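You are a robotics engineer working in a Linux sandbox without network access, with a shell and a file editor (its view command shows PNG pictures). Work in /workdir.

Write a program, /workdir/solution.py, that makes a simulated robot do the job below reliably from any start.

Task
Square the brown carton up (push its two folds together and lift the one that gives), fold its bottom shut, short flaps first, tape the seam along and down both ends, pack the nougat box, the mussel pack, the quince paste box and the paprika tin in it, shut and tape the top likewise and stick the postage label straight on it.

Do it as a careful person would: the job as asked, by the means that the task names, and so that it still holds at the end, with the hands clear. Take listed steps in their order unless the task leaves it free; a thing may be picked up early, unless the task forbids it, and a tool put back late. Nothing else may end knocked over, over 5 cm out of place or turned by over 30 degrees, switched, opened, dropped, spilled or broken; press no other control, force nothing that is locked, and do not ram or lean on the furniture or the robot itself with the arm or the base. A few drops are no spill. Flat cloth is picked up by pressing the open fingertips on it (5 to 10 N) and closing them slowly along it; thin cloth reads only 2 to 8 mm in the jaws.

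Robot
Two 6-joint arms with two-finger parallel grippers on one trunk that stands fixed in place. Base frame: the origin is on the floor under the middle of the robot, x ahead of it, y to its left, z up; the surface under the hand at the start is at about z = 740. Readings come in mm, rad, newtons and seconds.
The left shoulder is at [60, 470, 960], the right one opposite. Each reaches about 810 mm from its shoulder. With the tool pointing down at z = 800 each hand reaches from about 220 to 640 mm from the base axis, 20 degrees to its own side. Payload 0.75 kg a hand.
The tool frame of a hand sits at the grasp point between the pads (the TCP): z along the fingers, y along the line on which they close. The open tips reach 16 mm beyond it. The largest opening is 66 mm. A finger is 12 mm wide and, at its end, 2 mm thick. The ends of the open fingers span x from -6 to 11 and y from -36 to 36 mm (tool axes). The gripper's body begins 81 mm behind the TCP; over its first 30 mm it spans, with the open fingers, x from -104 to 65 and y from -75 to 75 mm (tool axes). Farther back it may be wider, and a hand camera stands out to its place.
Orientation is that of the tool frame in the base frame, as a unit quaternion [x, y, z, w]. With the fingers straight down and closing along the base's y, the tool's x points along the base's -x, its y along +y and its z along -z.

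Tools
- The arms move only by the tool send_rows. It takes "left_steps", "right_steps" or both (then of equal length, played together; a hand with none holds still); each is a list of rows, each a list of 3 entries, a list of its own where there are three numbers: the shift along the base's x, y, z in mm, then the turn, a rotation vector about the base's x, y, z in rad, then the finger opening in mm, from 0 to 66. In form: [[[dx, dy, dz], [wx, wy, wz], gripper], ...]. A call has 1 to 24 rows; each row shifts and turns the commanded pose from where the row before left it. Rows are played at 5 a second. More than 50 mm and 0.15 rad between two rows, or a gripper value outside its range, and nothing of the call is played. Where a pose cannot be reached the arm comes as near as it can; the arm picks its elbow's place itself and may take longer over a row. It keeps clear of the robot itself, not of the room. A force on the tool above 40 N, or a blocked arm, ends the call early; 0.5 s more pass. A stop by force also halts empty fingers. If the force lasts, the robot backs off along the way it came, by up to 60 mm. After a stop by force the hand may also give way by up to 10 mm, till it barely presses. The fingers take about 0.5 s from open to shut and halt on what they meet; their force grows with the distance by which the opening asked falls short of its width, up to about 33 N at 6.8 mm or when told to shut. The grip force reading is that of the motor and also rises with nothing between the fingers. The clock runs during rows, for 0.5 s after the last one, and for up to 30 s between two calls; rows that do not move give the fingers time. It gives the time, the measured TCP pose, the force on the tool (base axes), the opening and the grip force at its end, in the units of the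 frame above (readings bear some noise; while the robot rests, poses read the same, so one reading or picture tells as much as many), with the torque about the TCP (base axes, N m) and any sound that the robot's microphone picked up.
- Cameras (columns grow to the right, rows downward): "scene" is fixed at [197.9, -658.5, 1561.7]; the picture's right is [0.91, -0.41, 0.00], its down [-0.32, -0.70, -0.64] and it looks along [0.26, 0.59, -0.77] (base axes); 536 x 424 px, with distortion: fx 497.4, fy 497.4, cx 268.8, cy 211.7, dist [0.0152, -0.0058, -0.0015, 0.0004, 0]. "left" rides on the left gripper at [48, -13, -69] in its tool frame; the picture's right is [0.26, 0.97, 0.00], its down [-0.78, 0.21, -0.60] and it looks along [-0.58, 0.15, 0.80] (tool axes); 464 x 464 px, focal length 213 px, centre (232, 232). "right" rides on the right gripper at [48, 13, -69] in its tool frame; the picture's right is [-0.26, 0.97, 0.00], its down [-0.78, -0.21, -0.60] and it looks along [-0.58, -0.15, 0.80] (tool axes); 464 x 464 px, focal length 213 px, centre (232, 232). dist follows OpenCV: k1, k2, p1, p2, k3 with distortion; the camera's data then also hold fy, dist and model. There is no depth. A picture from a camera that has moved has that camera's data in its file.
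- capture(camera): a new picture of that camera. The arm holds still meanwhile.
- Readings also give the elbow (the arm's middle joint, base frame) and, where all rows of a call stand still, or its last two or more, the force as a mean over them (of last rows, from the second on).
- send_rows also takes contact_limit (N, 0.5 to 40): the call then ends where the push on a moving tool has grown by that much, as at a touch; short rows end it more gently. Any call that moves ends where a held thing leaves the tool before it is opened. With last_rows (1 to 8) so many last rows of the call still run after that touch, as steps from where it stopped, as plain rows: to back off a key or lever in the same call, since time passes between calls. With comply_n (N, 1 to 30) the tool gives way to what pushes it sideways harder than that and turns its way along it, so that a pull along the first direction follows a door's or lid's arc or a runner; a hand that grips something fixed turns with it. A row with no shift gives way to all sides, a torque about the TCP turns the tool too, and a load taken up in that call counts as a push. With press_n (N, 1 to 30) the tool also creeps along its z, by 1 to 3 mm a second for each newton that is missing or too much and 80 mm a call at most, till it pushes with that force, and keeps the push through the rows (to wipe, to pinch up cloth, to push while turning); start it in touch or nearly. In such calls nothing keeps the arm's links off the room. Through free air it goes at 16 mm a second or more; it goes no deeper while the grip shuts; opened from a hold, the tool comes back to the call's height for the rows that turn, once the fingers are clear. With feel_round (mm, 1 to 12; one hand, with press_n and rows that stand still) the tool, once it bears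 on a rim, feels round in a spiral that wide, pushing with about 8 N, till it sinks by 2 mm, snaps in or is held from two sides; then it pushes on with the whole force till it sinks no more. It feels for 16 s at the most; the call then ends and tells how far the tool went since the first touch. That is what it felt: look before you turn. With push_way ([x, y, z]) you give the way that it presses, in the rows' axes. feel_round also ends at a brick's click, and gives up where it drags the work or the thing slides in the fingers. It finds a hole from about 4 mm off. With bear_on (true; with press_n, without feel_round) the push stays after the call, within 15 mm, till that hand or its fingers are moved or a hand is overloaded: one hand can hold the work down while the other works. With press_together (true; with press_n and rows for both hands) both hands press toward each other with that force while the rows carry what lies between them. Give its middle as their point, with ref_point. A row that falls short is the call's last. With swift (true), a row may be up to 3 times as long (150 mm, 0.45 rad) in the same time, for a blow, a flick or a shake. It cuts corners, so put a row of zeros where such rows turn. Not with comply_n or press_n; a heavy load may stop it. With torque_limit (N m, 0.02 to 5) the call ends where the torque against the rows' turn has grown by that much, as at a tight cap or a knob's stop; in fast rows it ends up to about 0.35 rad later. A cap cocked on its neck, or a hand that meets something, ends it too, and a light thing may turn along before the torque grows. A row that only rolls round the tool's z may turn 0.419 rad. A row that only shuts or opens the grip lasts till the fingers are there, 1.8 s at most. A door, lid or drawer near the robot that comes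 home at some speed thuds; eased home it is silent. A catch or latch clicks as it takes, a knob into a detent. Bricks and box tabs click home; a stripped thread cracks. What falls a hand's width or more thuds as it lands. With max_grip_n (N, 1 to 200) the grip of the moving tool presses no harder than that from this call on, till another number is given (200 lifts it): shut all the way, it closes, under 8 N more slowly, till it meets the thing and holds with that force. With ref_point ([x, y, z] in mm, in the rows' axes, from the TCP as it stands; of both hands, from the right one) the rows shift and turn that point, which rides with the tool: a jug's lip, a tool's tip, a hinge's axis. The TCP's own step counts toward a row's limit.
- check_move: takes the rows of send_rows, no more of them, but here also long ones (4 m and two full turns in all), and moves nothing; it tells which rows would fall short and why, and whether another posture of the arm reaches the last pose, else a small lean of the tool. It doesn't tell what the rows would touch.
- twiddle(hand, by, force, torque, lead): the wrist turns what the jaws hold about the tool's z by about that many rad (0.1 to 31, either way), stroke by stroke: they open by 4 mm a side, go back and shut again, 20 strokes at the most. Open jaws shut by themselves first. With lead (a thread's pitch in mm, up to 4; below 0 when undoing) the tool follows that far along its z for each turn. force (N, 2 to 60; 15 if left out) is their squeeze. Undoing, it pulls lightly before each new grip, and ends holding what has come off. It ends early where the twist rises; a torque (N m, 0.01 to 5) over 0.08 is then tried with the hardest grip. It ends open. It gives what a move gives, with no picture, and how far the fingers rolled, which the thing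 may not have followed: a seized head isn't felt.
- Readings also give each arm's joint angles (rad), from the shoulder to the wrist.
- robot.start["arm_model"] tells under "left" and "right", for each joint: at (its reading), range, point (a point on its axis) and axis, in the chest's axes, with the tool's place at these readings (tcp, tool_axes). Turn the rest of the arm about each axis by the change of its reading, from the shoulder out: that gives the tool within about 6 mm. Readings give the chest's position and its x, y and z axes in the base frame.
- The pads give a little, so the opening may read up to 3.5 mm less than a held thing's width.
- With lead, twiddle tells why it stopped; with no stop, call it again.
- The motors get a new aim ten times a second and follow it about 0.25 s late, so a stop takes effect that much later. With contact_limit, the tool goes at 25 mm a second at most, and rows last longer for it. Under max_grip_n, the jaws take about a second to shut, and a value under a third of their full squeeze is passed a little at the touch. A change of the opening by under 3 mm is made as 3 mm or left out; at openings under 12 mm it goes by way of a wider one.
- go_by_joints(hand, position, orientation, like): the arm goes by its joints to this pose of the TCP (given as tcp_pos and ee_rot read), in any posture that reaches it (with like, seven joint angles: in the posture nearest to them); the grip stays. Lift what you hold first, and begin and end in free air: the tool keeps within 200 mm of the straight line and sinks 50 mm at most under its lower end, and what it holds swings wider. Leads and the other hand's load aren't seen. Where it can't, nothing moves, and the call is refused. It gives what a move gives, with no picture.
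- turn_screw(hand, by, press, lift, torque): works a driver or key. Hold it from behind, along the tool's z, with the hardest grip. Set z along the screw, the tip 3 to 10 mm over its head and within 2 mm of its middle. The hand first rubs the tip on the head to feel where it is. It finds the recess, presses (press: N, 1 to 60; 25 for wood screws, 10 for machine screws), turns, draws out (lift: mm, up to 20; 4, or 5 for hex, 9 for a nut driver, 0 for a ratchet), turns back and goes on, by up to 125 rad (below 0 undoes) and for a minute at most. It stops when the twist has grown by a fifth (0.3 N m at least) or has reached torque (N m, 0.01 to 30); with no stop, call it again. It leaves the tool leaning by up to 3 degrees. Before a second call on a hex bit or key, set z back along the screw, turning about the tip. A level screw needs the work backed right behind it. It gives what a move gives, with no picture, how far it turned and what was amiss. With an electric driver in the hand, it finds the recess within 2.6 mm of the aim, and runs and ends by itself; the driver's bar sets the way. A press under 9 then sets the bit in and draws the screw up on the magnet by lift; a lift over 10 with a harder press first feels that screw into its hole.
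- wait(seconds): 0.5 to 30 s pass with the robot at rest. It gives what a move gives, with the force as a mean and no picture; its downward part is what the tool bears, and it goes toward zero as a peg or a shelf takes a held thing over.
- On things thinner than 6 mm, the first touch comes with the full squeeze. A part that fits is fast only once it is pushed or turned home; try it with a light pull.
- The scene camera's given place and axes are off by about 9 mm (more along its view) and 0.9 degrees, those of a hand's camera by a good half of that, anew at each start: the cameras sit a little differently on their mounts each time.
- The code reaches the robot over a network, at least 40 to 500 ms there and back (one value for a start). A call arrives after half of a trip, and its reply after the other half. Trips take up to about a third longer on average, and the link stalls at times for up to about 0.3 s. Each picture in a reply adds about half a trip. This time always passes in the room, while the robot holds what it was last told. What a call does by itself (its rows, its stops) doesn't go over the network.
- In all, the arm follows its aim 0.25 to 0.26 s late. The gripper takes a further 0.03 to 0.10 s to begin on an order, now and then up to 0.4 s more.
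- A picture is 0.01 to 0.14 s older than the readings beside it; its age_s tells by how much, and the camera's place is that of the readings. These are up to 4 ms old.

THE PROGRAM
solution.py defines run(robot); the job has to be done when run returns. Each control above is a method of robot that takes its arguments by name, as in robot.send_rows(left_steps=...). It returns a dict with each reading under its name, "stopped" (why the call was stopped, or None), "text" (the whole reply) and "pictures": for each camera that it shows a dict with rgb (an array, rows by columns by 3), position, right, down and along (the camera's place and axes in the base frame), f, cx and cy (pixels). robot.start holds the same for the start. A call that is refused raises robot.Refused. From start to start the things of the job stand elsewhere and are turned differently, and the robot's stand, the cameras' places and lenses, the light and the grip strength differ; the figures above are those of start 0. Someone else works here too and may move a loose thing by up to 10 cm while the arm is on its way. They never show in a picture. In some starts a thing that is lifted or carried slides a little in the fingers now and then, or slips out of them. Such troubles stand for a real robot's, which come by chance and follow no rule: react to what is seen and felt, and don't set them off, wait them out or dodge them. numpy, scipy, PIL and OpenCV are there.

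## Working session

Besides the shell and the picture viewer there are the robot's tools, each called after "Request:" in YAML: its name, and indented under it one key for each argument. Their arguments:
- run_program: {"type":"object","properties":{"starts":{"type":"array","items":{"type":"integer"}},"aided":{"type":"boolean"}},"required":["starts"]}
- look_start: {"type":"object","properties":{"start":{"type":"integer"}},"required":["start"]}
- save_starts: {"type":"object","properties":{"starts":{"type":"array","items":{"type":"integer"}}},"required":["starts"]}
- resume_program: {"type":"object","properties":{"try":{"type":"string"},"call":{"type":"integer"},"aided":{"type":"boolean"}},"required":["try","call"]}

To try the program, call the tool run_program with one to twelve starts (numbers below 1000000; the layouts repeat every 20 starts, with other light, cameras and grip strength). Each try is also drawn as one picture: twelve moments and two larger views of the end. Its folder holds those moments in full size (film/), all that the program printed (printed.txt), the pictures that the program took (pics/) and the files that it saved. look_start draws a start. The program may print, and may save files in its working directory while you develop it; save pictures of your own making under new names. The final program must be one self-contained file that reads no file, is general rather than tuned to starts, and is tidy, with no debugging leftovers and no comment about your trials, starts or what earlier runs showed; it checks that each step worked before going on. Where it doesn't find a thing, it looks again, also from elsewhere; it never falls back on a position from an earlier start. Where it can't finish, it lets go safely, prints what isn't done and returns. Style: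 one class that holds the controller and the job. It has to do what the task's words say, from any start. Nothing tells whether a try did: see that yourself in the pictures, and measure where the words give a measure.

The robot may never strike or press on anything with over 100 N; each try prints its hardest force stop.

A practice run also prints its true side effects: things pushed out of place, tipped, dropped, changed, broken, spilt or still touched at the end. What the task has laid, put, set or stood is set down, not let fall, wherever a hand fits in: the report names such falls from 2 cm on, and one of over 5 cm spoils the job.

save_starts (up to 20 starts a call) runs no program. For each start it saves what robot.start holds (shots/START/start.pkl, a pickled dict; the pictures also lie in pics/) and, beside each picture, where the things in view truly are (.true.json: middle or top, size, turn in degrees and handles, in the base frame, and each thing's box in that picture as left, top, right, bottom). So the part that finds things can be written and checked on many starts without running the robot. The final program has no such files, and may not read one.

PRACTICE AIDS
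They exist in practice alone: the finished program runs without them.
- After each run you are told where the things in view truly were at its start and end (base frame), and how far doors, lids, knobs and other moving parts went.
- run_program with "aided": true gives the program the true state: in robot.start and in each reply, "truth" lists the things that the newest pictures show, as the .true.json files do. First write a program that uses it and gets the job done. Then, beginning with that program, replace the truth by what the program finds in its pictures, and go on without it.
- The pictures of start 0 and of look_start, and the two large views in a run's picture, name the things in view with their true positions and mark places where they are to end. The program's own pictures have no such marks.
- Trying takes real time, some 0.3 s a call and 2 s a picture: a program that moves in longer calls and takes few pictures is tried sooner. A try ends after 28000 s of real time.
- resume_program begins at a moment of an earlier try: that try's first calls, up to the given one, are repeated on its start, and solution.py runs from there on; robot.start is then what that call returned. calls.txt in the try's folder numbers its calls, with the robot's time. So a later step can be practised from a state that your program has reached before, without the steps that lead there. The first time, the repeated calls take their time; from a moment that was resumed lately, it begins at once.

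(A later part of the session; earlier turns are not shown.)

```bash
cd /workdir && cat st1.py
```

```text
def square(d):
    d.world6(); k=d.state(); u=unit(k.rot[:,0]*[1,1,0]); d.verbose=False
    for h in SIDE: d.by_joints(h,inverse(h,vec(350,-200*SIDE[h],1000),frame(-Z,x=-X)))
    c0=k.pos*[1,1,0]+753*Z; c1=vec(405,-165,753)
    ps=lambda s,f: c0+(c1-c0)*f+s*(spin(Z,-90-12*f)@X)
    S={}
    for h,s in (('left',-110),('right',70)):
        t,az,ro=grid([5,20,35,45],np.arange(0,360,30),np.arange(0,360,45))
        R=(frame(tilted(t,az),x=-X)@spin(Z,ro))[:,None]; P=np.array([ps(s,0)+50*Z,ps(s,0),ps(s,1)])-R@TIP
        b=S[h]=d.choose(h,P,R,cost=t/20,opening=0,touch=('table','carton'))
        d.travel(h,b.q[0],grip=0)
    d.settle(*SIDE)
    d.together({h:(b.pos[1]-6*Z,b.rot[1]) for h,b in S.items()},5)
    d.together({h:(b.pos[2]-6*Z,b.rot[1]) for h,b in S.items()},8)
    d.together({h:(b.pos[2]+60*Z,b.rot[1]) for h,b in S.items()},4)
    k=d.state(); u=unit(k.rot[:,0]*[1,1,0]); A=(k.pos-u*177.5)*[1,1,0]+740*Z; C=A+355*u
    def side(h,p,t):
        w=u*-SIDE[h]; R=frame(w*np.sin(np.radians(t))-Z*np.cos(np.radians(t)),x=-w); return p-R@vec(-6,0,16),R
    L=lambda p,t=27:side('left',p,t); R=lambda p,t=30:side('right',p,t)
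    for h,(p,r) in (('left',L(A-14*u+45*Z)),('right',R(C+10*u+45*Z))):
        b=d.choose(h,p[None,None],r,least=-50); d.travel(h,b.q[0],grip=66)
    d.settle(*SIDE); d.verbose=True
    d.together({'left':L(A-14*u+0*Z),'right':R(C+10*u+9*Z)},6); d.settle('right',tolerance=.8)
    A=A-12*u; C=C-12*u
    d.glide('right',*R(C-14*u+9*Z),step=5)
    def arc(th,push,move,drop=0,r=145): th=np.radians(th); c=vec(210+r*np.cos(th),r*np.sin(th)); c*=1-push/norm(c); return A+u*(move+c[0])+Z*(c[1]+4-drop)
    d.glide('right',*R(arc(9,20,0)),step=5)
    d.glide('right',*R(arc(14,28,0)),step=4); d.state()
    for th,push,move,tl,tr,drop in ((28,18,0,27,28,0),(42,10,10,32,25,0),(55,6,30,38,22,2),(70,4,55,44,20,12),(85,2,70,50,20,22),(102,0,75,55,20,22)):
        d.together({'left':L(A+u*move+(12*np.sin(np.radians(tl))+2)*Z,tl),'right':R(arc(th,push,move,drop),tr)},5)
    d.state()
    for th,drop in ((85,25),(70,25),(50,20)):
        d.together({'left':L(A+u*72+12*Z,52),'right':R(arc(th,0,75,drop),20)},6); d.state()
    d.together({'left':L(A+u*10+100*Z,45),'right':R(arc(50,-25,75)+60*Z,20)},5); d.state()
    d.ck('open')
def moved(k,R,about_pt,shift=0):
    return changed(k,pos=about_pt+R@(k.pos-about_pt)+shift,rot=R@k.rot)
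def pinch_options(k,end,index,offs,gammas,betas,depth=8):
    f=flap(k,end,index); o,g,b,fl=grid(offs,gammas,betas,[0,180])
    z0=-f.way*np.cos(np.radians(g))[:,None]+f.along*np.sin(np.radians(g))[:,None]
    R=spin(f.along,b)@frame(z0,y=f.out)@spin(Z,fl)
    P=f.hinge+(spin(f.along,b)@(f.way*(FLAP-depth)+f.out*BOARD/2))+o[:,None]*f.along
    return P,R,o,g,b
def stand(d):
    k=d.state(); d.verbose=False
    d.travel('left',inverse('left',vec(380,150,1050),frame(tilted(20,-60),x=-X)))
    f=flap(k,BOTTOM,BACK); u=k.rot[:,0]
    P,R,o,g,b=pinch_options(k,BOTTOM,BACK,[-60,-40,-20,0],[-15,0,15,30,45,60],[0,10,20,30,40])
    # carton path
    target=k.pos*[1,1,0]+vec(0,40,0); target[0]=400
    def at(phi,lift):
        kk=moved(k,spin(-u,phi),k.pos); pts=np.array([flap(kk,TOP,i).hinge+FLAP*flap(kk,TOP,i).way for i in (FRONT,BACK)])
        e=pts[0]; kk.pos=kk.pos+(TABLE+lift-e[2])*Z; return kk,e-kk.pos*0
    kend,_=at(90,0); kend.pos[:2]=target[:2]; fe=flap(kend,TOP,FRONT); edge=fe.hinge+FLAP*fe.way
    path=[]
    for phi in (0,15,30,45,60,70,80,90):
        kk=moved(kend,spin(-u,phi-90),edge); w=max(1-phi/60,0); k0=moved(kend,spin(-u,-90),edge)
        kk.pos=kk.pos+(k.pos-k0.pos)*w+Z*(12 if 0<phi<60 else 0); path.append(kk)
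    p0=f.hinge+f.way*(FLAP-8)+f.out*2+o[:,None]*f.along; PP=[p0-50*R[...,2],p0];RR=[R,R]
    for kk in path:
        T=kk.rot@k.rot.T; ff=flap(kk,BOTTOM,BACK); un=spin(ff.along,-b*min(1,len(PP)/4-.5))
        p=(P-k.pos)@T.T+kk.pos; PP.append(ff.hinge+np.einsum('nij,nj->ni',un,p-ff.hinge)); RR.append(un@T@R)
    PP=np.stack(PP,1);RR=np.stack(RR,1)
    best=d.choose('right',PP,RR,cost=np.abs(b)/20+np.abs(g)/40,opening=45,ignore=('carton',),least=10)
    i=best.index; say('opt',o[i],g[i],b[i],best.room,best.score,best.q[[0,1,-1]])
    d.travel('right',best.q[0],grip=55); d.settle('right'); d.verbose=True
    d.glide('right',best.pos[1],best.rot[1]); d.set_grip('right',0); d.state()
    for j0,j in ((2,4),(5,6),(7,8),(9,9)):
        d.glide('right',best.pos[j0:j+1],best.rot[j0:j+1]); d.state(); say('   want',I(path[j-2].pos),path[j-2].rot[:,1])
    d.ck('stood')
def overbend(d):
    k=d.state(); d.verbose=False
    P,R,o,g,b=pinch_options(k,BOTTOM,FRONT,[-70,-50,-30,-10,10],[0,20,35,50,60],[0],depth=10)
    f0=flap(k,BOTTOM,FRONT); b0=flap(k,BOTTOM,BACK)
    def shear(th):
        kk=changed(k,angle=th); return flap(kk,BOTTOM,FRONT).hinge-f0.hinge, flap(kk,BOTTOM,BACK).hinge-b0.hinge
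    PP=np.stack([P-50*R[...,2],P],1)
    best=d.choose('left',PP,R[:,None],cost=np.abs(g)/40,opening=30,touch=('carton flap 00',),least=3); i=best.index
    say('opt',o[i],g[i],best.room,best.q)
    d.travel('left',best.q[0],grip=30); d.settle('left'); d.verbose=True
    d.glide('left',best.pos[1]); d.set_grip('left',0); d.state()
    G={h:d.goal(h) for h in SIDE}
    def go(t0,t1):
        ths=np.linspace(t0,t1,int(abs(t1-t0)/5)+2)[1:]; S=np.array([shear(t) for t in ths])
        d.follow({h:d.solve(h,G[h][0]+S[:,j],np.broadcast_to(G[h][1],(len(ths),3,3))) for j,h in enumerate(SIDE)})
    go(k.angle,90); d.state(); d.ck('90')
    last=90
    for top in (110,125,135):
        go(last,top); d.state(); go(top,top-35); last=top-35
        d.set_grip('left',40); d.state(tag='free'); d.call('wait',seconds=5); kk=d.state(tag='5s'); d.set_grip('left',0)
    d.ck('bent')
def overbend2(d):
    k=d.state(); f=flap(k,BOTTOM,BACK); d.set_grip('right',14); p,R=d.goal('right'); d.glide('right',p-72*f.along,spin(f.out,50*np.sign(np.cross(f.out,R[:,2])@f.along))@R); d.set_grip('right',0)
    k=d.state(); G=d.goal('right'); u=k.rot[:,0]; say(G)
    def off(th): kk=changed(k,angle=th); return flap(kk,BOTTOM,BACK).hinge-flap(kk,BOTTOM,FRONT).hinge
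    def go(t0,t1):
        ths=np.linspace(t0,t1,int(abs(t1-t0)/5)+2)[1:]; S=np.array([off(t)-off(k.angle) for t in ths])
        q=d.solve('right',G[0]+S,np.broadcast_to(G[1],(len(ths),3,3))); say('room',d.clearance('right',q,ignore=('carton',)).min()); d.follow({'right':q})
    last=k.angle
    for top in (108,120,130):
        go(last,top); d.state(); go(top,top-32); last=top-32
        d.set_grip('left',50); d.state(tag='free'); d.call('wait',seconds=5); kk=d.state(tag='5s'); d.set_grip('left',0)
    d.ck('bent')
def standing(pos,yaw,angle,up=-1,flaps=None):
    u=spin(Z,yaw)@X
    return Record(pos=np.array(pos,float),rot=np.column_stack([u,up*Z,np.cross(u,up*Z)]),angle=angle,flaps=np.zeros((2,4)) if flaps is None else flaps)
def carry(k,G,kk):
    T=kk.rot@k.rot.T; return wall(kk,BACK).middle+T@(G[0]-wall(k,BACK).middle),T@G[1]
def overbend3(d):
    if hasattr(d.robot,'check_move'):
      for h,way in (('left',vec(.5,-.85,0)),('left',vec(.9,-.3,-.3))):
        p,R=d.sent[h]; w0=p-HAND*R[:,2]-shoulder(h); rows=[np.round(unit(way)*572-w0,1)]+[np.round(unit(way)*3,2)]*12
        r=d.robot.check_move(left_steps=[[x.tolist(),[0,0,0],66] for x in rows]); say(r['text'][:400])
    k=d.state(); f=flap(k,BOTTOM,BACK); d.set_grip('right',14); p,R=d.goal('right'); d.glide('right',p-40*f.along,spin(f.out,40*np.sign(np.cross(f.out,R[:,2])@f.along))@R); d.set_grip('right',0)
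    k=d.state(); G=d.goal('right'); d.verbose=False
    T=vec(390,-30,890)
    def at(th,gap=0):
        yaw=-90-np.degrees(np.arctan2(145*np.sin(np.radians(th)),210+145*np.cos(np.radians(th))))
        kk=standing((0,0,k.pos[2]),yaw,th); w=wall(kk,LEFT); c=w.middle+w.along*47+w.out*(BOARD+gap); kk.pos[:2]+=(T-c)[:2]; return kk
    def go(t0,t1,gap=0):
        ths=np.linspace(t0,t1,int(abs(t1-t0)/6)+2); ps=[carry(k,G,at(t,gap*(i==len(ths)-1))) for i,t in enumerate(ths)]
        d.glide('right',np.array([p for p,_ in ps]),np.array([r for _,r in ps]))
    d.travel('left',inverse('left',vec(380,150,1000),frame(tilted(55,-90),x=Z)),grip=0,ignore=('carton',))
    d.glide('right',*carry(k,G,at(40,20))); d.state()
    R=frame(tilted(62,-95),x=Z); d.glide('left',T-R@TIP,R); d.settle('left'); d.verbose=True
    last=40
    for top in (115,128,140,150):
        go(last,top); kk=d.state(); d.rep('left'); go(top,top-58); last=top-58; kk=d.state(tag='free')
        if kk.angle>86: break
    d.ck('bent')
def overbend4(d):
    k=d.state(); G=d.goal('right'); d.verbose=False
    p0,R0=d.goal('left')
    def at(th):
        kk=changed(k,angle=th); kk.pos=kk.pos+(wall(k,BACK).middle-wall(kk,BACK).middle); return kk
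    def back(): d.glide('left',p0+vec(15,45,10))
    back(); d.state(tag='free')
    A0=wall(k,LEFT); A0=A0.middle+72.5*A0.along
    for top in (145,):
        d.glide('left',p0)
        ps=[]
        for th in np.linspace(90,top+8,10):
            yaw=-90-np.degrees(np.arctan2(145*np.sin(np.radians(th)),210+145*np.cos(np.radians(th))))
            kk=standing((0,0,k.pos[2]),yaw+5,th); w=wall(kk,LEFT); kk.pos[:2]+=(A0-w.middle-72.5*w.along)[:2]; ps.append(carry(k,G,kk))
        P,R=np.array([p for p,_ in ps]),np.array([r for _,r in ps])
        d.glide('right',P,R); d.state(); d.rep(*SIDE); d.glide('right',P[::-1],R[::-1]); back(); kk=d.state(tag='free')
    d.ck('bent')
    d.glide('left',p0+vec(15,90,90)); d.glide('right',*carry(kk,d.goal('right'),standing((380,-150,kk.pos[2]),-90,kk.angle))); kk=d.state() if d.now['t']!=d.robot.start['t'] else standing((380,-150,862),-90,90)
    def tip(a,r,i=LEFT): f=flap(kk,BOTTOM,i,a); return f.hinge+r*f.way+(BOARD+3)*f.out
    w=wall(kk,LEFT); last=-15
    R=frame(tilted(38,-90),x=Z); d.travel('left',inverse('left',tip(-15,45)-R@TIP,R),ignore=('carton',))
    for top in (60,90,115):
        d.glide('left',[tip(a,45)-R@TIP for a in np.linspace(last,top,8)]); d.state(); d.rep(*SIDE); last=top-65
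        d.glide('left',[tip(a,45)-R@TIP for a in np.linspace(top,last,6)]); d.state(tag='free'); d.rep(*SIDE)
def tip_pose(point,normal,R,gap=0):
    corners=np.array([(x,y*(gap/2+2),0) for x in (-6,7) for y in (-1,1)])
    return point-R@TIP+normal*np.max(-(normal@R)@corners.T,-1)[...,None]
def fold_plan(d,h,k,end,i,angles,r=50,side=0,tilts=(0,10,20,30,45,55),opening=0):
    f=flap(k,end,i,0); az0=heading(-f.out)
    t,az,ro=grid(tilts,az0+np.array([-60,-30,0,30,60]),np.arange(0,360,45))
    R=frame(tilted(t,az),x=f.out)@spin(Z,ro); P=[]
    for a in angles:
        f=flap(k,end,i,a); P.append(tip_pose(f.hinge+r*f.way+BOARD*f.out+side*f.along,f.out,R))
    P=np.stack(P,1); P=np.concatenate([P[:,:1]+40*Z,P],1)
    b=d.choose(h,P,R[:,None],cost=np.abs(t-25)/20+np.abs(az-az0)/60,opening=opening,ignore=(f'carton flap {end}{i}','arm'),touch=('carton wall',),want=12,least=0)
    say(h,'fold',t[b.index],az[b.index]-az0,ro[b.index],'room %.0f'%b.room); return b
def shorts(d):
    k=d.state(); d.verbose=False; p,R=d.goal('left'); d.glide('left',p+vec(15,90,90))
    yaw=heading(k.rot[:,0]); d.glide('right',*carry(k,d.goal('right'),standing((390,-130,k.pos[2]-2),-100,k.angle)))
    d.set_grip('right',30); p,R=d.goal('right'); d.glide('right',p-60*R[:,2]); k=d.state() if d.now['t']!=d.robot.start['t'] else standing((390,-130,862),-100,62)
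    d.ck('free')
    sq=changed(k,angle=90); d.world.update(carton_boxes(sq)); A=[-45,-20,0,20,40,60,75,90,105]
    B={h:fold_plan(d,h,sq,BOTTOM,i,A) for h,i in (('left',LEFT),('right',RIGHT))}; d.world.update(carton_boxes(k))
    for h in SIDE: d.travel(h,B[h].q[0],grip=0)
    d.verbose=True
    def go(js): d.follow({h:d.line(h,B[h].pos[js],step=12) for h in SIDE}); d.state()
    for js in ([1,2,3],[4],[5],[6],[7,8]): go(js)
    d.ck('shorts')
    for js in ([9],[8,7],[6,5],[4,3]): go(js)
    d.ck('released')
def short1(d):
    d.n=89; k=d.state(); d.verbose=False; p,R=d.goal('left'); d.glide('left',p+vec(15,90,90)); d.sync()
    G=d.pose('right'); kk=standing((390,-130,k.pos[2]-4),-100,k.angle); d.glide('right',*carry(k,G,kk)); d.settle('right')
    k=d.state() if d.now['t']!=d.robot.start['t'] else kk
    d.ck('held')
    sq=changed(k,angle=90); sq.pos=sq.pos+wall(k,BACK).middle-wall(sq,BACK).middle; d.world.update(carton_boxes(sq)); A=[-45,-20,0,15,30,45,60,75,90,105]
    B=fold_plan(d,'left',sq,BOTTOM,LEFT,A,r=55,side=-38); d.world.update(carton_boxes(k))
    d.travel('left',B.q[0],grip=0); d.settle('left')
    d.verbose=True
    def go(js): d.glide('left',B.pos[js],step=12); d.state()
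    for js in ([1,2,3],[4],[5],[6],[7],[8,9]): go(js)
    d.ck('short')
    for js in ([10],[9,8],[7,6],[5,4,3]): go(js)
    d.ck('released')
def pinch_fold(d,h,k,end,i,top=48,deep=(90,),depth=16):
    f=flap(k,end,i,0); axis=np.cross(f.way,-f.out)
    o,g,fl=grid([-20,0,20],[-30,-15,0,15,30],[0,180])
    R0=frame(-f.way*np.cos(np.radians(g))[:,None]+f.along*np.sin(np.radians(g))[:,None],y=f.out)@spin(Z,fl)
    p0=f.way*(FLAP-depth)+f.out*BOARD/2+o[:,None]*f.along
    A=np.arange(0,top+1,12.); P=[f.hinge+p0-45*R0[...,2]]+[f.hinge+p0@spin(axis,a).T for a in A]; R=[R0]+[spin(axis,a)@R0 for a in A]
    b=d.choose(h,np.stack(P,1),np.stack(R,1),cost=np.abs(g)/30+np.abs(o)/30,opening=20,ignore=(f'carton flap {end}{i}',),want=12,least=0)
    say('pinch',o[b.index],g[b.index],fl[b.index],'room %.0f'%b.room); return b,axis
def short2(d):
    d.n=96; k=d.state(); d.verbose=False
    d.travel('left',inverse('left',vec(330,250,1000),frame(tilted(20,-50),x=-X)),ignore=('carton',))
    kk=standing((0,0,k.pos[2]),-153,k.angle); kk.pos[:2]+=(vec(290,-140,0)-wall(kk,RIGHT).middle)[:2]; d.glide('right',*carry(k,d.goal('right'),kk))
    d.set_grip('right',30); p,R=d.goal('right'); d.glide('right',p-70*R[:,2]); k=d.state() if d.now['t']!=d.robot.start['t'] else kk; d.ck('free')
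    d.world.update(carton_boxes(changed(k,angle=k.angle)))
    sq=changed(k,angle=90,rot=spin(k.rot[:,1],90-k.angle)@k.rot); sq.pos=sq.pos+wall(k,RIGHT).middle-wall(sq,RIGHT).middle
    say(wall(k,RIGHT).out,wall(sq,RIGHT).out); d.world.update(carton_boxes(sq))
    b,axis=pinch_fold(d,'right',sq,BOTTOM,RIGHT); d.world.update(carton_boxes(k))
    d.travel('right',b.q[0],grip=30); d.settle('right'); d.verbose=True
    d.glide('right',b.pos[1]); d.set_grip('right',0); d.state(); d.ck('pinched')
    for j in range(2,6): d.glide('right',b.pos[j],b.rot[j]); d.state()
    d.ck('48')
    p,R=d.goal('right'); f=flap(sq,BOTTOM,RIGHT,48); s=np.sign(R[:,1]@f.out)
    for a,lean,gap,r in ((52,40,22,44),(58,25,44,46),(65,5,66,48),(78,-5,66,50),(90,-5,66,50),(105,-5,66,50),(80,-5,66,50),(55,-5,66,50),(20,-5,66,50)):
        f=flap(sq,BOTTOM,RIGHT,a); Rr=spin(axis,lean-48)@R; t=f.hinge+r*f.way+BOARD*f.out+((p-f.hinge)@f.along)*f.along
        d.glide('right',t-Rr@vec(0,s*gap/2,16),Rr,grip=gap,step=8)
        if a>=65 or a==55 or a==20: d.state()
    d.shift('right',vec(0,-40,80)); d.state(); d.ck('one')
def fold(d,h,k,end,i,to=90,top=50,depth=12,stay=False,watch=False):
    a0=k.flaps[end,i]; f=flap(k,end,i); f0=flap(k,end,i,0); axis=np.cross(f.way,-f.out)
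    o,g,fl=grid([-60,-40,-20,0,20,40,60] if i%2==0 else [-20,0,20],[-45,-30,-15,0,15,30,45],[0,180])
    R0=frame(-f.way*np.cos(np.radians(g))[:,None]+f.along*np.sin(np.radians(g))[:,None],y=f.out)@spin(Z,fl)
    p0=f.way*(FLAP-depth)+f.out*BOARD/2+o[:,None]*f.along
    A=np.linspace(0,top-a0,5); P=[f.hinge+p0-40*R0[...,2]]+[f.hinge+p0@spin(axis,a).T for a in A]; R=[R0]+[spin(axis,a)@R0 for a in A]
    ft=flap(k,end,i,top); rt=FLAP-depth-14
    x0=rt*np.sin(np.radians(top)); z0=rt*np.cos(np.radians(top))+2
    tip=P[5]+R[5]@TIP+ft.out*1.5; sg=(R[5][...,1]@ft.out)[:,None]
    for part,gap,back in ((.3,14,6),(.6,30,20),(1,48,38)):
        x=x0+8*part; z1=x/np.tan(np.radians(to))+BOARD; Rr=spin(axis,-back)@R[5]
        P.append(tip-f0.out*(x-x0)+f0.way*(z1-z0)*part-Rr@TIP-sg*Rr[...,1]*gap/2); R.append(Rr)
    b=d.choose(h,np.stack(P,1),np.stack(R,1),cost=np.abs(g)/30+np.abs(o)/40,opening=20,ignore=(f'carton flap {end}{i}',),touch=('carton wall',),want=12,least=-25)
    say('pinch',o[b.index],g[b.index],fl[b.index],'room %.0f'%b.room); d.verbose=False
    d.travel(h,b.q[0],grip=30); d.settle(h); d.verbose=True
    d.glide(h,b.pos[1]); d.set_grip(h,0)
    d.glide(h,b.pos[2:6],b.rot[2:6]); d.state()
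    for j,gap in ((6,14),(7,30),(8,48)):
        d.glide(h,b.pos[j],b.rot[j],grip=gap,step=5)
        if watch or j==8: d.state()
    if stay: return b
    d.shift(h,60*Z-8*f0.out,step=8); d.verbose=False; d.shift(h,50*Z); return d.state(tag='free')
def short3(d):
    k=d.state(); k=fold(d,'right',k,BOTTOM,RIGHT,to=100,watch=True); d.ck('one')
def st(d,guess=None,**kw):
    k=d.state(**kw)
    if d.now['t']==d.robot.start['t'] and guess is not None: d.k=k=guess; d.world.update(carton_boxes(k))
    return k
def move_by_flap(d,k,xy,yaw,end=BOTTOM,i=BACK):
    P,R,o,g,b=pinch_options(k,end,i,[-40,-20,0,20,40],[-45,-30,-15,0,15,30,45],[0],depth=12)
    kk=moved(k,spin(Z,wrap(yaw-heading(k.rot[:,0]),360)),k.pos,vec(*xy,k.pos[2])-k.pos); T=kk.rot@k.rot.T; P1=(P-k.pos)@T.T+kk.pos; R1=T@R
    d.verbose=False
    b=d.choose('right',np.stack([P-40*R[...,2],P,P1,P1-40*R1[...,2]],1),np.stack([R,R,R1,R1],1),cost=np.abs(g)/30+np.abs(o)/30,opening=30,ignore=('carton',))
    d.travel('right',b.q[0],grip=30); d.settle('right'); d.glide('right',b.pos[1]); d.set_grip('right',0)
    d.glide('right',[b.pos[1]+6*Z,b.pos[2]+6*Z,b.pos[2]],b.rot[[1,2,2]]); d.set_grip('right',30); d.glide('right',b.pos[3]); return st(d,kk)
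def short3(d):
    k=d.state(); k=move_by_flap(d,k,(380,-150),180); d.ck('placed'); k=fold(d,'right',k,BOTTOM,RIGHT,to=100,watch=True); d.ck('one')
    k=fold(d,'right',k,BOTTOM,LEFT,to=120,watch=True); d.ck('two')
def sweep_plan(d,h,k,end,i,to=100,a0=None,s=22,sides=(-15,0,15),least=-8):
    a0=k.flaps[end,i] if a0 is None else a0; f0=flap(k,end,i,0); axis=np.cross(f0.way,-f0.out)
    o,g,ro,t=grid(sides,[-30,-15,0,15,30],[0,90,180,270],[42])
    base=frame(-f0.way*np.cos(np.radians(g))[:,None]+f0.along*np.sin(np.radians(g))[:,None],y=f0.out)@spin(Z,ro)
    P,R=[],[]
    half=np.where(ro%180==0,2+s*.37,7+s*.42)[:,None]; tiph=np.where(ro%180==0,2,7)[:,None]
    for a,dz,do in ((a0,45,6),(a0,10,6),(max(a0+10,12),-8,0),(max(a0+20,30),-8,0),(48,-6,0),(60,-4,0)):
        f=flap(k,end,i,a); Rr=spin(axis,t)@base; n=spin(axis,t)@f0.out
        E=f.hinge+FLAP*f.way+BOARD*f.out+o[:,None]*f.along+dz*f0.way+do*f0.out
        P.append(E+n*half-Rr[...,2]*(16-s)); R.append(Rr)
    for a,tt in ((70,30),(80,15),(90,5),(to,0)):
        f=flap(k,end,i,a); Rr=spin(axis,tt)@base
        E=f.hinge+(FLAP-s)*f.way+BOARD*f.out+o[:,None]*f.along-3*f0.way
        P.append(E+(spin(axis,tt)@f0.out)*tiph-Rr[...,2]*16); R.append(Rr)
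    P.append(flap(k,end,i,75).hinge+50*-f0.out+o[:,None]*f0.along+f0.way*40-Rr[...,2]*16);R.append(Rr)
    P.append(P[-1]+50*f0.way);R.append(Rr)
    b=d.choose(h,np.stack(P,1),np.stack(R,1),cost=np.abs(g)/20+np.abs(o)/30,opening=0,ignore=(f'carton flap {end}{i}',),touch=('carton wall',),want=12,least=least)
    say('sweep',o[b.index],g[b.index],ro[b.index],'room %.0f'%b.room); return b
def sweep(d,h,k,end,i,to=100,watch=True,**kw):
    b=sweep_plan(d,h,k,end,i,to,**kw); d.verbose=False
    d.travel(h,b.q[0],grip=0); d.glide(h,b.pos[1]); d.settle(h); d.verbose=True
    for js in ([2],[3],[4,5],[6,7],[8,9]):
        d.glide(h,b.pos[js],b.rot[js],step=8)
        if watch: d.state()
    d.verbose=False; d.glide(h,b.pos[10:],b.rot[10:],step=12); return d.state(tag='free')
def short4(d):
    k=d.state(); k=sweep(d,'right',k,BOTTOM,RIGHT,to=100); d.ck('one')
    k=sweep(d,'right',k,BOTTOM,LEFT,to=125); d.ck('two')
def long1(d):
    k=d.state(); k=sweep(d,'right',k,BOTTOM,FRONT,to=94,least=-15); d.ck('three')
def sweep_plan(d,h,k,end,i,to=100,a0=None,s=22,sides=(-15,0,15),least=-8):
    sg=np.sign(to); a0=sg*(k.flaps[end,i] if a0 is None else a0); to=abs(to)
    def fl(a): f=flap(k,end,i,sg*a); f.face=f.hinge+BOARD*f.out*(sg>0); f.out=f.out*sg; return f
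    f0=fl(0); axis=np.cross(f0.way,-f0.out)
    o,g,ro,t=grid(sides,[-30,-15,0,15,30],[0,90,180,270],[42])
    base=frame(-f0.way*np.cos(np.radians(g))[:,None]+f0.along*np.sin(np.radians(g))[:,None],y=f0.out)@spin(Z,ro)
    P,R=[],[]
    half=np.where(ro%180==0,2+s*.37,7+s*.42)[:,None]; tiph=np.where(ro%180==0,2,7)[:,None]
    for a,dz,do in ((a0,45,6),(a0,10,6),(max(a0+10,12),-8,0),(max(a0+20,30),-8,0),(max(a0+25,48),-6,0),(max(a0+25,60),-4,0)):
        f=fl(a); Rr=spin(axis,t)@base; n=spin(axis,t)@f0.out
        E=f.face+FLAP*f.way+o[:,None]*f.along+dz*f0.way+do*f0.out
        P.append(E+n*half-Rr[...,2]*(16-s)); R.append(Rr)
    for a,tt in ((75,30),(90,15),((90+to)/2,5),(to,0)):
        f=fl(a); Rr=spin(axis,tt)@base
        E=f.face+(FLAP-s)*f.way+o[:,None]*f.along-3*f0.way
        P.append(E+(spin(axis,tt)@f0.out)*tiph*(a<120)-Rr[...,2]*16); R.append(Rr)
    P.append(f0.hinge+50*-f0.out+o[:,None]*f0.along+f0.way*40-Rr[...,2]*16);R.append(Rr)
    P.append(P[-1]+50*f0.way);R.append(Rr)
    b=d.choose(h,np.stack(P,1),np.stack(R,1),cost=np.abs(g)/20+np.abs(o)/30,opening=0,ignore=(f'carton flap {end}{i}',),touch=('carton wall',),want=12,least=least)
    say('sweep',o[b.index],g[b.index],ro[b.index],'room %.0f'%b.room); return b
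def hold(d,k,end,tilt=58,inside=72,roll=1):
    f=flap(k,end,BACK,0); z=-f.way*np.cos(np.radians(tilt))-f.out*np.sin(np.radians(tilt)); R=frame(z,x=-roll*f.way)
    tip=f.hinge-inside*f.out; p=tip_pose(tip,f.way,R,66)
    b=d.choose('right',np.array([[p+100*f.way,p]]),R,ignore=('carton',)); say(b.q,b.room)
    d.verbose=False; d.travel('right',b.q[0],grip=66); d.glide('right',p+60*f.way); d.settle('right'); d.verbose=True
    for dz in (40,20,0,-10): d.glide('right',p+dz*f.way,step=8); d.state('scene','right')
def long2(d):
    k=d.state(); k=sweep(d,'right',k,BOTTOM,RIGHT,to=150,watch=False,least=-20); k=sweep(d,'right',k,BOTTOM,BACK,to=-125,least=-15); d.ck('out')
    hold(d,k,BOTTOM); d.ck('hold')
def crease(d,h,k,end,i,deep=42):
    f0=flap(k,end,i,0); axis=np.cross(f0.way,-f0.out)
    o,t,ro=grid([-15,0,15],[0,-10],[0,180]); R=spin(axis,t)@frame(-f0.way,y=f0.out)@spin(Z,ro); sg=(R[...,1]@f0.out)[:,None]
    P=[]
    for x,z,gap in ((52,70,66),(52,25,66),(54,0,66),(52,-25,66),(46,-deep,58),(30,-deep,40),(10,-deep,14)):
        P.append(f0.hinge+o[:,None]*f0.along-x*f0.out+z*f0.way-R@TIP+sg*R[...,1]*gap/2)
    b=d.choose(h,np.stack(P,1),R[:,None],cost=np.abs(o)/30+np.abs(t)/20,opening=40,ignore=(f'carton flap {end}{i}','carton wall'),want=12,least=-10)
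    say('crease',o[b.index],t[b.index],ro[b.index],'room %.0f'%b.room); d.verbose=False
    d.travel(h,b.q[0],grip=66); d.glide(h,b.pos[1]); d.settle(h); d.verbose=True
    d.glide(h,b.pos[2:4],step=10); d.state()
    for j,gap in ((4,58),(5,40),(6,14)): d.glide(h,b.pos[j],grip=gap,step=5); say(d.now[h+'_grasp_force']); d.state()
    d.call('wait',seconds=3); d.verbose=False; d.glide(h,b.pos[3],grip=66,step=10); d.glide(h,b.pos[0]); return d.state(tag='free')
def long3(d):
    k=d.state(); k=crease(d,'right',k,BOTTOM,LEFT); d.call('wait',seconds=10); k=d.state(); d.ck('creased')
def long4(d):
    k=d.state(); h='right'; end,i=BOTTOM,RIGHT
    f0=flap(k,end,i,0); axis=np.cross(f0.way,-f0.out)
    o,t,ro=grid([-15,0,15],[0,-10],[0,180]); R=spin(axis,t)@frame(-f0.way,y=f0.out)@spin(Z,ro); sg=(R[...,1]@f0.out)[:,None]
    at=lambda x,z,gap: f0.hinge+o[:,None]*f0.along-x*f0.out+z*f0.way-R@TIP+sg*R[...,1]*gap/2
    b=d.choose(h,np.stack([at(45,70,66),at(52,0,66),at(40,-42,50)],1),R[:,None],cost=np.abs(o)/30+np.abs(t)/20,opening=40,ignore=(f'carton flap {end}{i}','carton wall'),want=12,least=-10); j=b.index
    d.verbose=False; d.travel(h,b.q[0],grip=66); d.settle(h); d.glide(h,[at(45,30,66)[j],at(52,15,66)[j]],step=8)
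    for x,z,gap,hold in ((52,-10,66,0),(52,-10,66,30),(52,-30,66,0),(52,-30,66,30),(44,-42,56,0),(44,-42,56,10)):
        d.glide(h,at(x,z,gap)[j],step=12,grip=gap)
        if hold: d.call('wait',seconds=hold)
        d.state(tag=f'hold {hold}'); d.glide(h,at(52,45,66)[j],grip=66); k=d.state(tag='free')
        if k.flaps[end,i]>80: break
    d.glide(h,at(52,90,66)[j]); d.ck('creased')
def long1(d):
    k=d.state(); d.sync(); k=sweep(d,'right',k,BOTTOM,FRONT,to=100,least=-15); d.ck('three')
def crease(d,h,k,end,i,to=152,s=22,r=46,watch=False):
    a0=k.flaps[end,i]; f0=flap(k,end,i,0); axis=np.cross(f0.way,-f0.out)
    o,g,g2,ro=grid([-15,0,15],[-20,0,20],[-30,-15,0,15,30],[0,180])
    base=lambda g:frame(-f0.way*np.cos(np.radians(g))[:,None]+f0.along*np.sin(np.radians(g))[:,None],y=f0.out)@spin(Z,ro)
    P,R,G=[],[],[]
    def add(point,t,gap,lean,back=0):
        Rr=spin(axis,t)@base(lean); n=spin(axis,t)@f0.out
        P.append(point+o[:,None]*f0.along+n*(gap/2+back*.37+2*(back>0))-Rr[...,2]*(16-back)); R.append(Rr); G.append(gap)
    for a,dz,do in ((a0,45,6),(a0,10,6),(max(a0+10,12),-8,0),(max(a0+20,30),-8,0),(max(a0+25,48),-6,0),(max(a0+25,60),-4,0)):
        f=flap(k,end,i,a); add(f.hinge+BOARD*f.out+FLAP*f.way+dz*f0.way+do*f0.out,42,66,g,s)
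    for a,t,w,clear in ((75,28,0,30),(90,10,.3,30),(105,-8,.7,30),(122,-20,1,12),(137,-25,1,3),(to,-25,1,0)):
        f=flap(k,end,i,a); p=f.hinge+BOARD*f.out+(r+4*(a<100))*f.way
        add(p-3*f0.way*(a<110),t,min(66,((f0.hinge-p)@f0.out+BOARD+clear)/np.cos(np.radians(t))),g+(g2-g)*w)
    add(f0.hinge-40*f0.out-5*f0.way,-15,66,g2); add(f0.hinge-40*f0.out+25*f0.way,-8,66,g2); add(f0.hinge-40*f0.out+85*f0.way,-8,66,g2)
    b=d.choose(h,np.stack(P,1),np.stack(R,1),cost=np.abs(g)/20+np.abs(g2)/20+np.abs(o)/30,opening=55,ignore=(f'carton flap {end}{i}',),touch=('carton wall',),want=14,least=-5)
    say('crease',o[b.index],g[b.index],g2[b.index],ro[b.index],'room %.0f'%b.room,I(G)); d.verbose=False
    d.travel(h,b.q[0],grip=66); d.glide(h,b.pos[1]); d.settle(h)
    d.glide(h,b.pos[2:9],b.rot[2:9],step=8)
    if watch: d.state()
    for j in (9,10,11): d.glide(h,b.pos[j],b.rot[j],grip=G[j],step=8)
    d.rep(h); d.call('wait',seconds=3); d.state()
    d.glide(h,b.pos[12],b.rot[12],grip=66,step=10); d.glide(h,b.pos[13:],b.rot[13:]); return d.state(tag='free')
def long5(d):
    k=d.state(); k=crease(d,'right',k,BOTTOM,RIGHT,watch=True); k=crease(d,'right',k,BOTTOM,LEFT,watch=True); d.ck('creased')
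    k=sweep(d,'right',k,BOTTOM,FRONT,to=115,least=-15); d.ck('three')
    k=sweep(d,'right',k,BOTTOM,BACK,to=115,least=-15); d.ck('four')
def tool_options(tilts,azimuths,rolls=(0,180)):
    t,az,ro=grid(tilts,azimuths,rolls); return frame(tilted(t,az),x=-Z)@spin(Z,ro),t,az,ro
def top_frame(k,end):
    up=k.rot[:,1]*(2*end-1); s=k.rot[:,0]*np.sign(k.rot[0,0]); v=np.cross(up,s)
    return k.pos+up*(HINGE[0]+BOARD),s,v,up
def long_flaps(d,k,end,r=52):
    top,s,v,up=top_frame(k,end); side={'left':FRONT,'right':BACK} if wall(k,FRONT).out@v>0 else {'left':BACK,'right':FRONT}; B={}
    for h,tilts,az in (('left',[45,52,60],heading(-v)+np.array([0,15,30])),('right',[35,45],heading(v)+np.array([-30,-15,0]))):
        R,t,a,ro=tool_options(tilts,az); P=[]
        for b in (-25,-25,0,15,30,45,60,75,90):
            f=flap(k,end,side[h],b); P.append(tip_pose(f.hinge+r*f.way+BOARD*f.out-4*up*(b==90),f.out,R))
        P[0]=P[0]+50*up
        if h=='left':
            for dz in (15,-10): P.append(tip_pose(top-50*s-18*v+dz*up,up,R))
        B[h]=d.choose(h,np.stack(P,1),R[:,None],cost=np.abs(t-(60 if h=='left' else 40))/10+np.abs(a-heading(v*SIDE[h]))/40,opening=0,ignore=(f'carton flap {end}','arm'),touch=('carton wall',),want=12,least=0)
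        say(h,t[B[h].index],a[B[h].index],ro[B[h].index])
    d.verbose=False
    for h in ('right','left'): d.travel(h,B[h].q[0],grip=0)
    go=lambda js,step=10:d.follow({h:d.line(h,B[h].pos[js],step=step) for h in SIDE})
    go([1],25); d.settle(*SIDE); d.verbose=True
    for js in ([2,3,4],[5,6],[7,8]): go(js); d.state()
    d.glide('left',[B['left'].pos[8]+15*up,B['left'].pos[9],B['left'].pos[10]],step=12); d.state()
    d.shift('right',90*up-40*v); d.rep('left'); return d.state('scene','right')
GRIP=vec(-52,-18,-9); GRIP_ROT=frame(tilted(45,0),x=X); ROLLER=vec(141.5,-50.5,0)
def take_gun(d,G=vec(459,-477,777),Rg=np.eye(3)):
    off=vec(0,2,-2,4,-4,6,-6); R=(spin(Z,off)@Rg@GRIP_ROT)[:,None]; P=G+Rg@GRIP; d.verbose=False
    b=d.choose('right',np.array([[P+vec(-20,0,100),P+vec(-20,0,40),P,P+120*Z]]),R,cost=np.abs(off)/2,opening=66,touch=('gun','red'),least=-20); say('gun yaw',off[b.index])
    d.travel('right',b.q[0],grip=60); d.glide('right',b.pos[1]); d.settle('right'); d.glide('right',b.pos[2],step=10); d.settle('right'); d.set_grip('right',0,rows=4)
    for n in list(d.world):
        if n in('gun roll','gun handle','gun head'): d.world.pop(n)
    d.load['right']=np.vstack([fill(x,20) for x in gun_boxes(-GRIP@GRIP_ROT,GRIP_ROT.T).values()])
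    d.verbose=True; d.glide('right',b.pos[3],step=15)
def gun_pose(roller,lean,s,up):
    Rg=spin(np.cross(s,up),np.asarray(lean,float))@np.column_stack([-up,s,np.cross(-up,s)])
    return roller+Rg@(GRIP-ROLLER),Rg@GRIP_ROT
def tape_path(k,end,down=55,wall_push=4,top_push=7,lean=58):
    top,s,v,up=top_frame(k,end); E=LENGTH/2+BOARD; rw,rt=12-wall_push,12-top_push
    W=[(E+22,25,4),(E+26,-down,0),(E+rw,-down,0),(E+rw,0,0),(E+rw*.7,rt*.7,3),(E,rt,6),(0,rt,25),(-E,rt,lean),(-E-rw*.7,rt*.7,lean),(-E-rw,0,lean),(-E-rw,-down,lean)]
    return [gun_pose(top+a*s+z*up,l,s,up) for a,z,l in W],W
def long6(d):
    k=d.state(); k=long_flaps(d,k,BOTTOM); d.ck('shut')
    take_gun(d); d.ck('gun')
```

```bash
cd /workdir && awk '/^def tape8/,0' st2.py
```

```text
def tape8(d):
    k=d.state(); end=BOTTOM; top,s,v,up=top_frame(k,end); E=LENGTH/2+BOARD; h='right'
    G=lambda a,z,l,side=0:gun_pose(top+a*s+z*up+side*v,l,s,up)
    def at():
        p,R=d.pose(h); r=p+R@GRIP_ROT.T@(ROLLER-GRIP)-top; return r@s,r@up,r@v
    def go(*W,step=8):
        d.glide(h,np.array([G(*w)[0] for w in W]),np.array([G(*w)[1] for w in W]),step=step); say('   roller',I(vec(*W[-1][:2])-[E*np.sign(W[-1][0]),0]),'->',I(vec(*at())-[E*np.sign(W[-1][0]),0,0]),d.now['right_moment'])
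    go((E+2,6,2),(E-4,7,5),(E-20,3,8)); go((30,2,15),step=12)
    pl,Rl=d.goal('left'); d.glide('left',[pl+27*up,pl+27*up+70*v,pl+70*v],step=12)
    go((-10,2,28),(-40,2,42),(-E+10,2,58),step=12); go((-E-6,4,58),(-E-10,-4,58),(-E-8,-12,58)); go((-E+4,-14,58)); go((-E+5,-58,58))
    go((-E+5,-56,46),(-E+5,-54,35)); go((-E-25,-50,38)); d.verbose=False
    d.shift('left',60*up+30*v); d.travel('left',inverse('left',vec(380,150,1050),frame(tilted(20,-60),x=-X)))
    d.shift('right',vec(-10,0,100)); gun_back(d); d.state()
    peek(d,'right',top+E*s-20*up,unit(-s+.5*v-.7*up),170); d.ck('taped')
def flip(d):
    k=d.state(); top,s,v,up=top_frame(k,BOTTOM); c0=k.pos-6*up; W=WIDTH/2+BOARD; d.verbose=False
    corners=np.array([(a*109,b) for a in(-1,1) for b in (58.2,-115.5)])
    def centre(phi): f=np.radians(phi); return c0*[1,1,0]+(TABLE+14-(corners@[np.sin(f),np.cos(f)]).min())*Z
    low=c0*[1,1,0]+(TABLE+58.2)*Z; PH=[0,15,30,45,60,75,90,105,120,135,150,165,180]; C=[centre(p) for p in PH]; C[6]=(C[5]+C[7])/2
    R,t,a,ro=tool_options([35,45,55,65],heading(-v)+np.array([-15,0,15,30]))
    W0=[(c0+60*Z,30,0),(c0,12,0),(c0,0,0)]+[(c,0,p) for c,p in zip(C,PH)]+[(low,0,180),(low,20,180),(low+40*Z,35,180)]
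    P=np.stack([tip_pose(c+(W+g)*v,v,R) for c,g,_ in W0],1)
    L=d.choose('left',P,R[:,None],cost=np.abs(t-55)/10+np.abs(a-heading(-v))/30,opening=0,touch=('carton',)); say('left',t[L.index],a[L.index],ro[L.index])
    t0,t1,ym,sg,ro=grid([15,25,35],[25,35,45],[-20,0,20],[-1,1],[0,180]); P,R=[],[]
    for c,g,phi in W0:
        y=(spin(v,sg*phi)@s); cs=np.cos(np.radians(phi)); t=(t0 if phi<90 else t1)*abs(cs); yaw=ym*np.sin(np.radians(phi))
        z=v-Z*np.tan(np.radians(t))[:,None]+s*np.tan(np.radians(yaw))[:,None]; z=z-y*(z*y).sum(-1,keepdims=True)
        Rr=frame(z,y=y)@spin(Z,ro); R.append(Rr); P.append(tip_pose(c-(W+g)*v,-v,Rr,66))
    B=d.choose('right',np.stack(P,1),np.stack(R,1),cost=t0/20+t1/20+np.abs(ym)/20,opening=66,ignore=('carton',)); i=B.index; say('right',t0[i],t1[i],ym[i],sg[i],ro[i],B.q[[0,-1]])
    d.travel('left',L.q[0],grip=0); d.travel('right',B.q[0],grip=66); S={'left':L,'right':B}
    def both(js,n,**kw): d.follow({h:np.concatenate([d.solve(h,*between((b.pos[j-1],b.rot[j-1]),(b.pos[j],b.rot[j]),n)) for j in js]) for h,b in S.items()},**kw)
    both([1],4); d.settle(*SIDE); d.verbose=True; both([2],3); d.press({'left':-14*v,'right':14*v}); d.state()
    def rel(): k=d.state(); say('      tips',*[I((d.pose(h)[0]+d.pose(h)[1]@TIP-k.pos)@k.rot)+' |' for h in SIDE],d.now['right_moment'])
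    rel()
    for js in ([3,4,5,6],[7,8,9],[10,11,12],[13],[14],[15],[16]): both(js,3); rel()
    d.press({'left':0*v,'right':0*v}); both([17,18],3); d.state(); d.ck('flipped')
def tape9(d):
    k=d.state(); end=BOTTOM; top,s,v,up=top_frame(k,end); E=LENGTH/2+BOARD; h='right'; d.point[h]=(ROLLER-GRIP)@GRIP_ROT
    G=lambda a,z,l,side=0:gun_pose(top+a*s+z*up+side*v,l,s,up)
    def at():
        p,R=d.pose(h); r=p+R@d.point[h]-top; return r@s,r@up,r@v
    def go(*W,step=8,push=None):
        d.glide(h,np.array([G(*w)[0] for w in W]),np.array([G(*w)[1] for w in W]),step=step,push=push); say('   roller',I(vec(*W[-1][:2])-[E*np.sign(W[-1][0]),0]),'->',I(vec(*at())-[E*np.sign(W[-1][0]),0,0]),d.now['right_moment'])
    d.shift('left',-5*up); go((E+20,-62,0)); go((E+10,-62,0),step=2,push=-6.5*s); d.state()
    for z in (-56,-50,-40,-30,-15,0): go((E+10,z,0))
    d.state(); go((E+8,8,2),(E,11,5),push=-5*up,step=4); go((E-20,10,8),push=-7*up); go((30,10,15),step=12)
    pl,Rl=d.goal('left'); d.glide('left',[pl+27*up,pl+27*up+70*v,pl+70*v],step=12)
    go((-10,10,28),(-40,10,42),(-E+10,8,58),step=12,push=-4*up); go((-E-6,8,58),(-E-10,2,58),(-E-8,-6,58),push=0*s); go((-E-4,-8,58),step=1,push=5*s); go((-E-4,-52,58))
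    go((-E-5,-52,46),(-E-7,-50,35)); go((-E-25,-50,38),push=0*s); d.verbose=False
    d.shift('left',60*up+30*v); d.travel('left',inverse('left',vec(380,150,1050),frame(tilted(20,-60),x=-X)))
    d.shift('right',vec(-10,0,100)); gun_back(d); d.state(); d.point[h]=TIP
    peek(d,'right',top+E*s-20*up,unit(-s+.5*v-.7*up),170); d.ck('taped')
```

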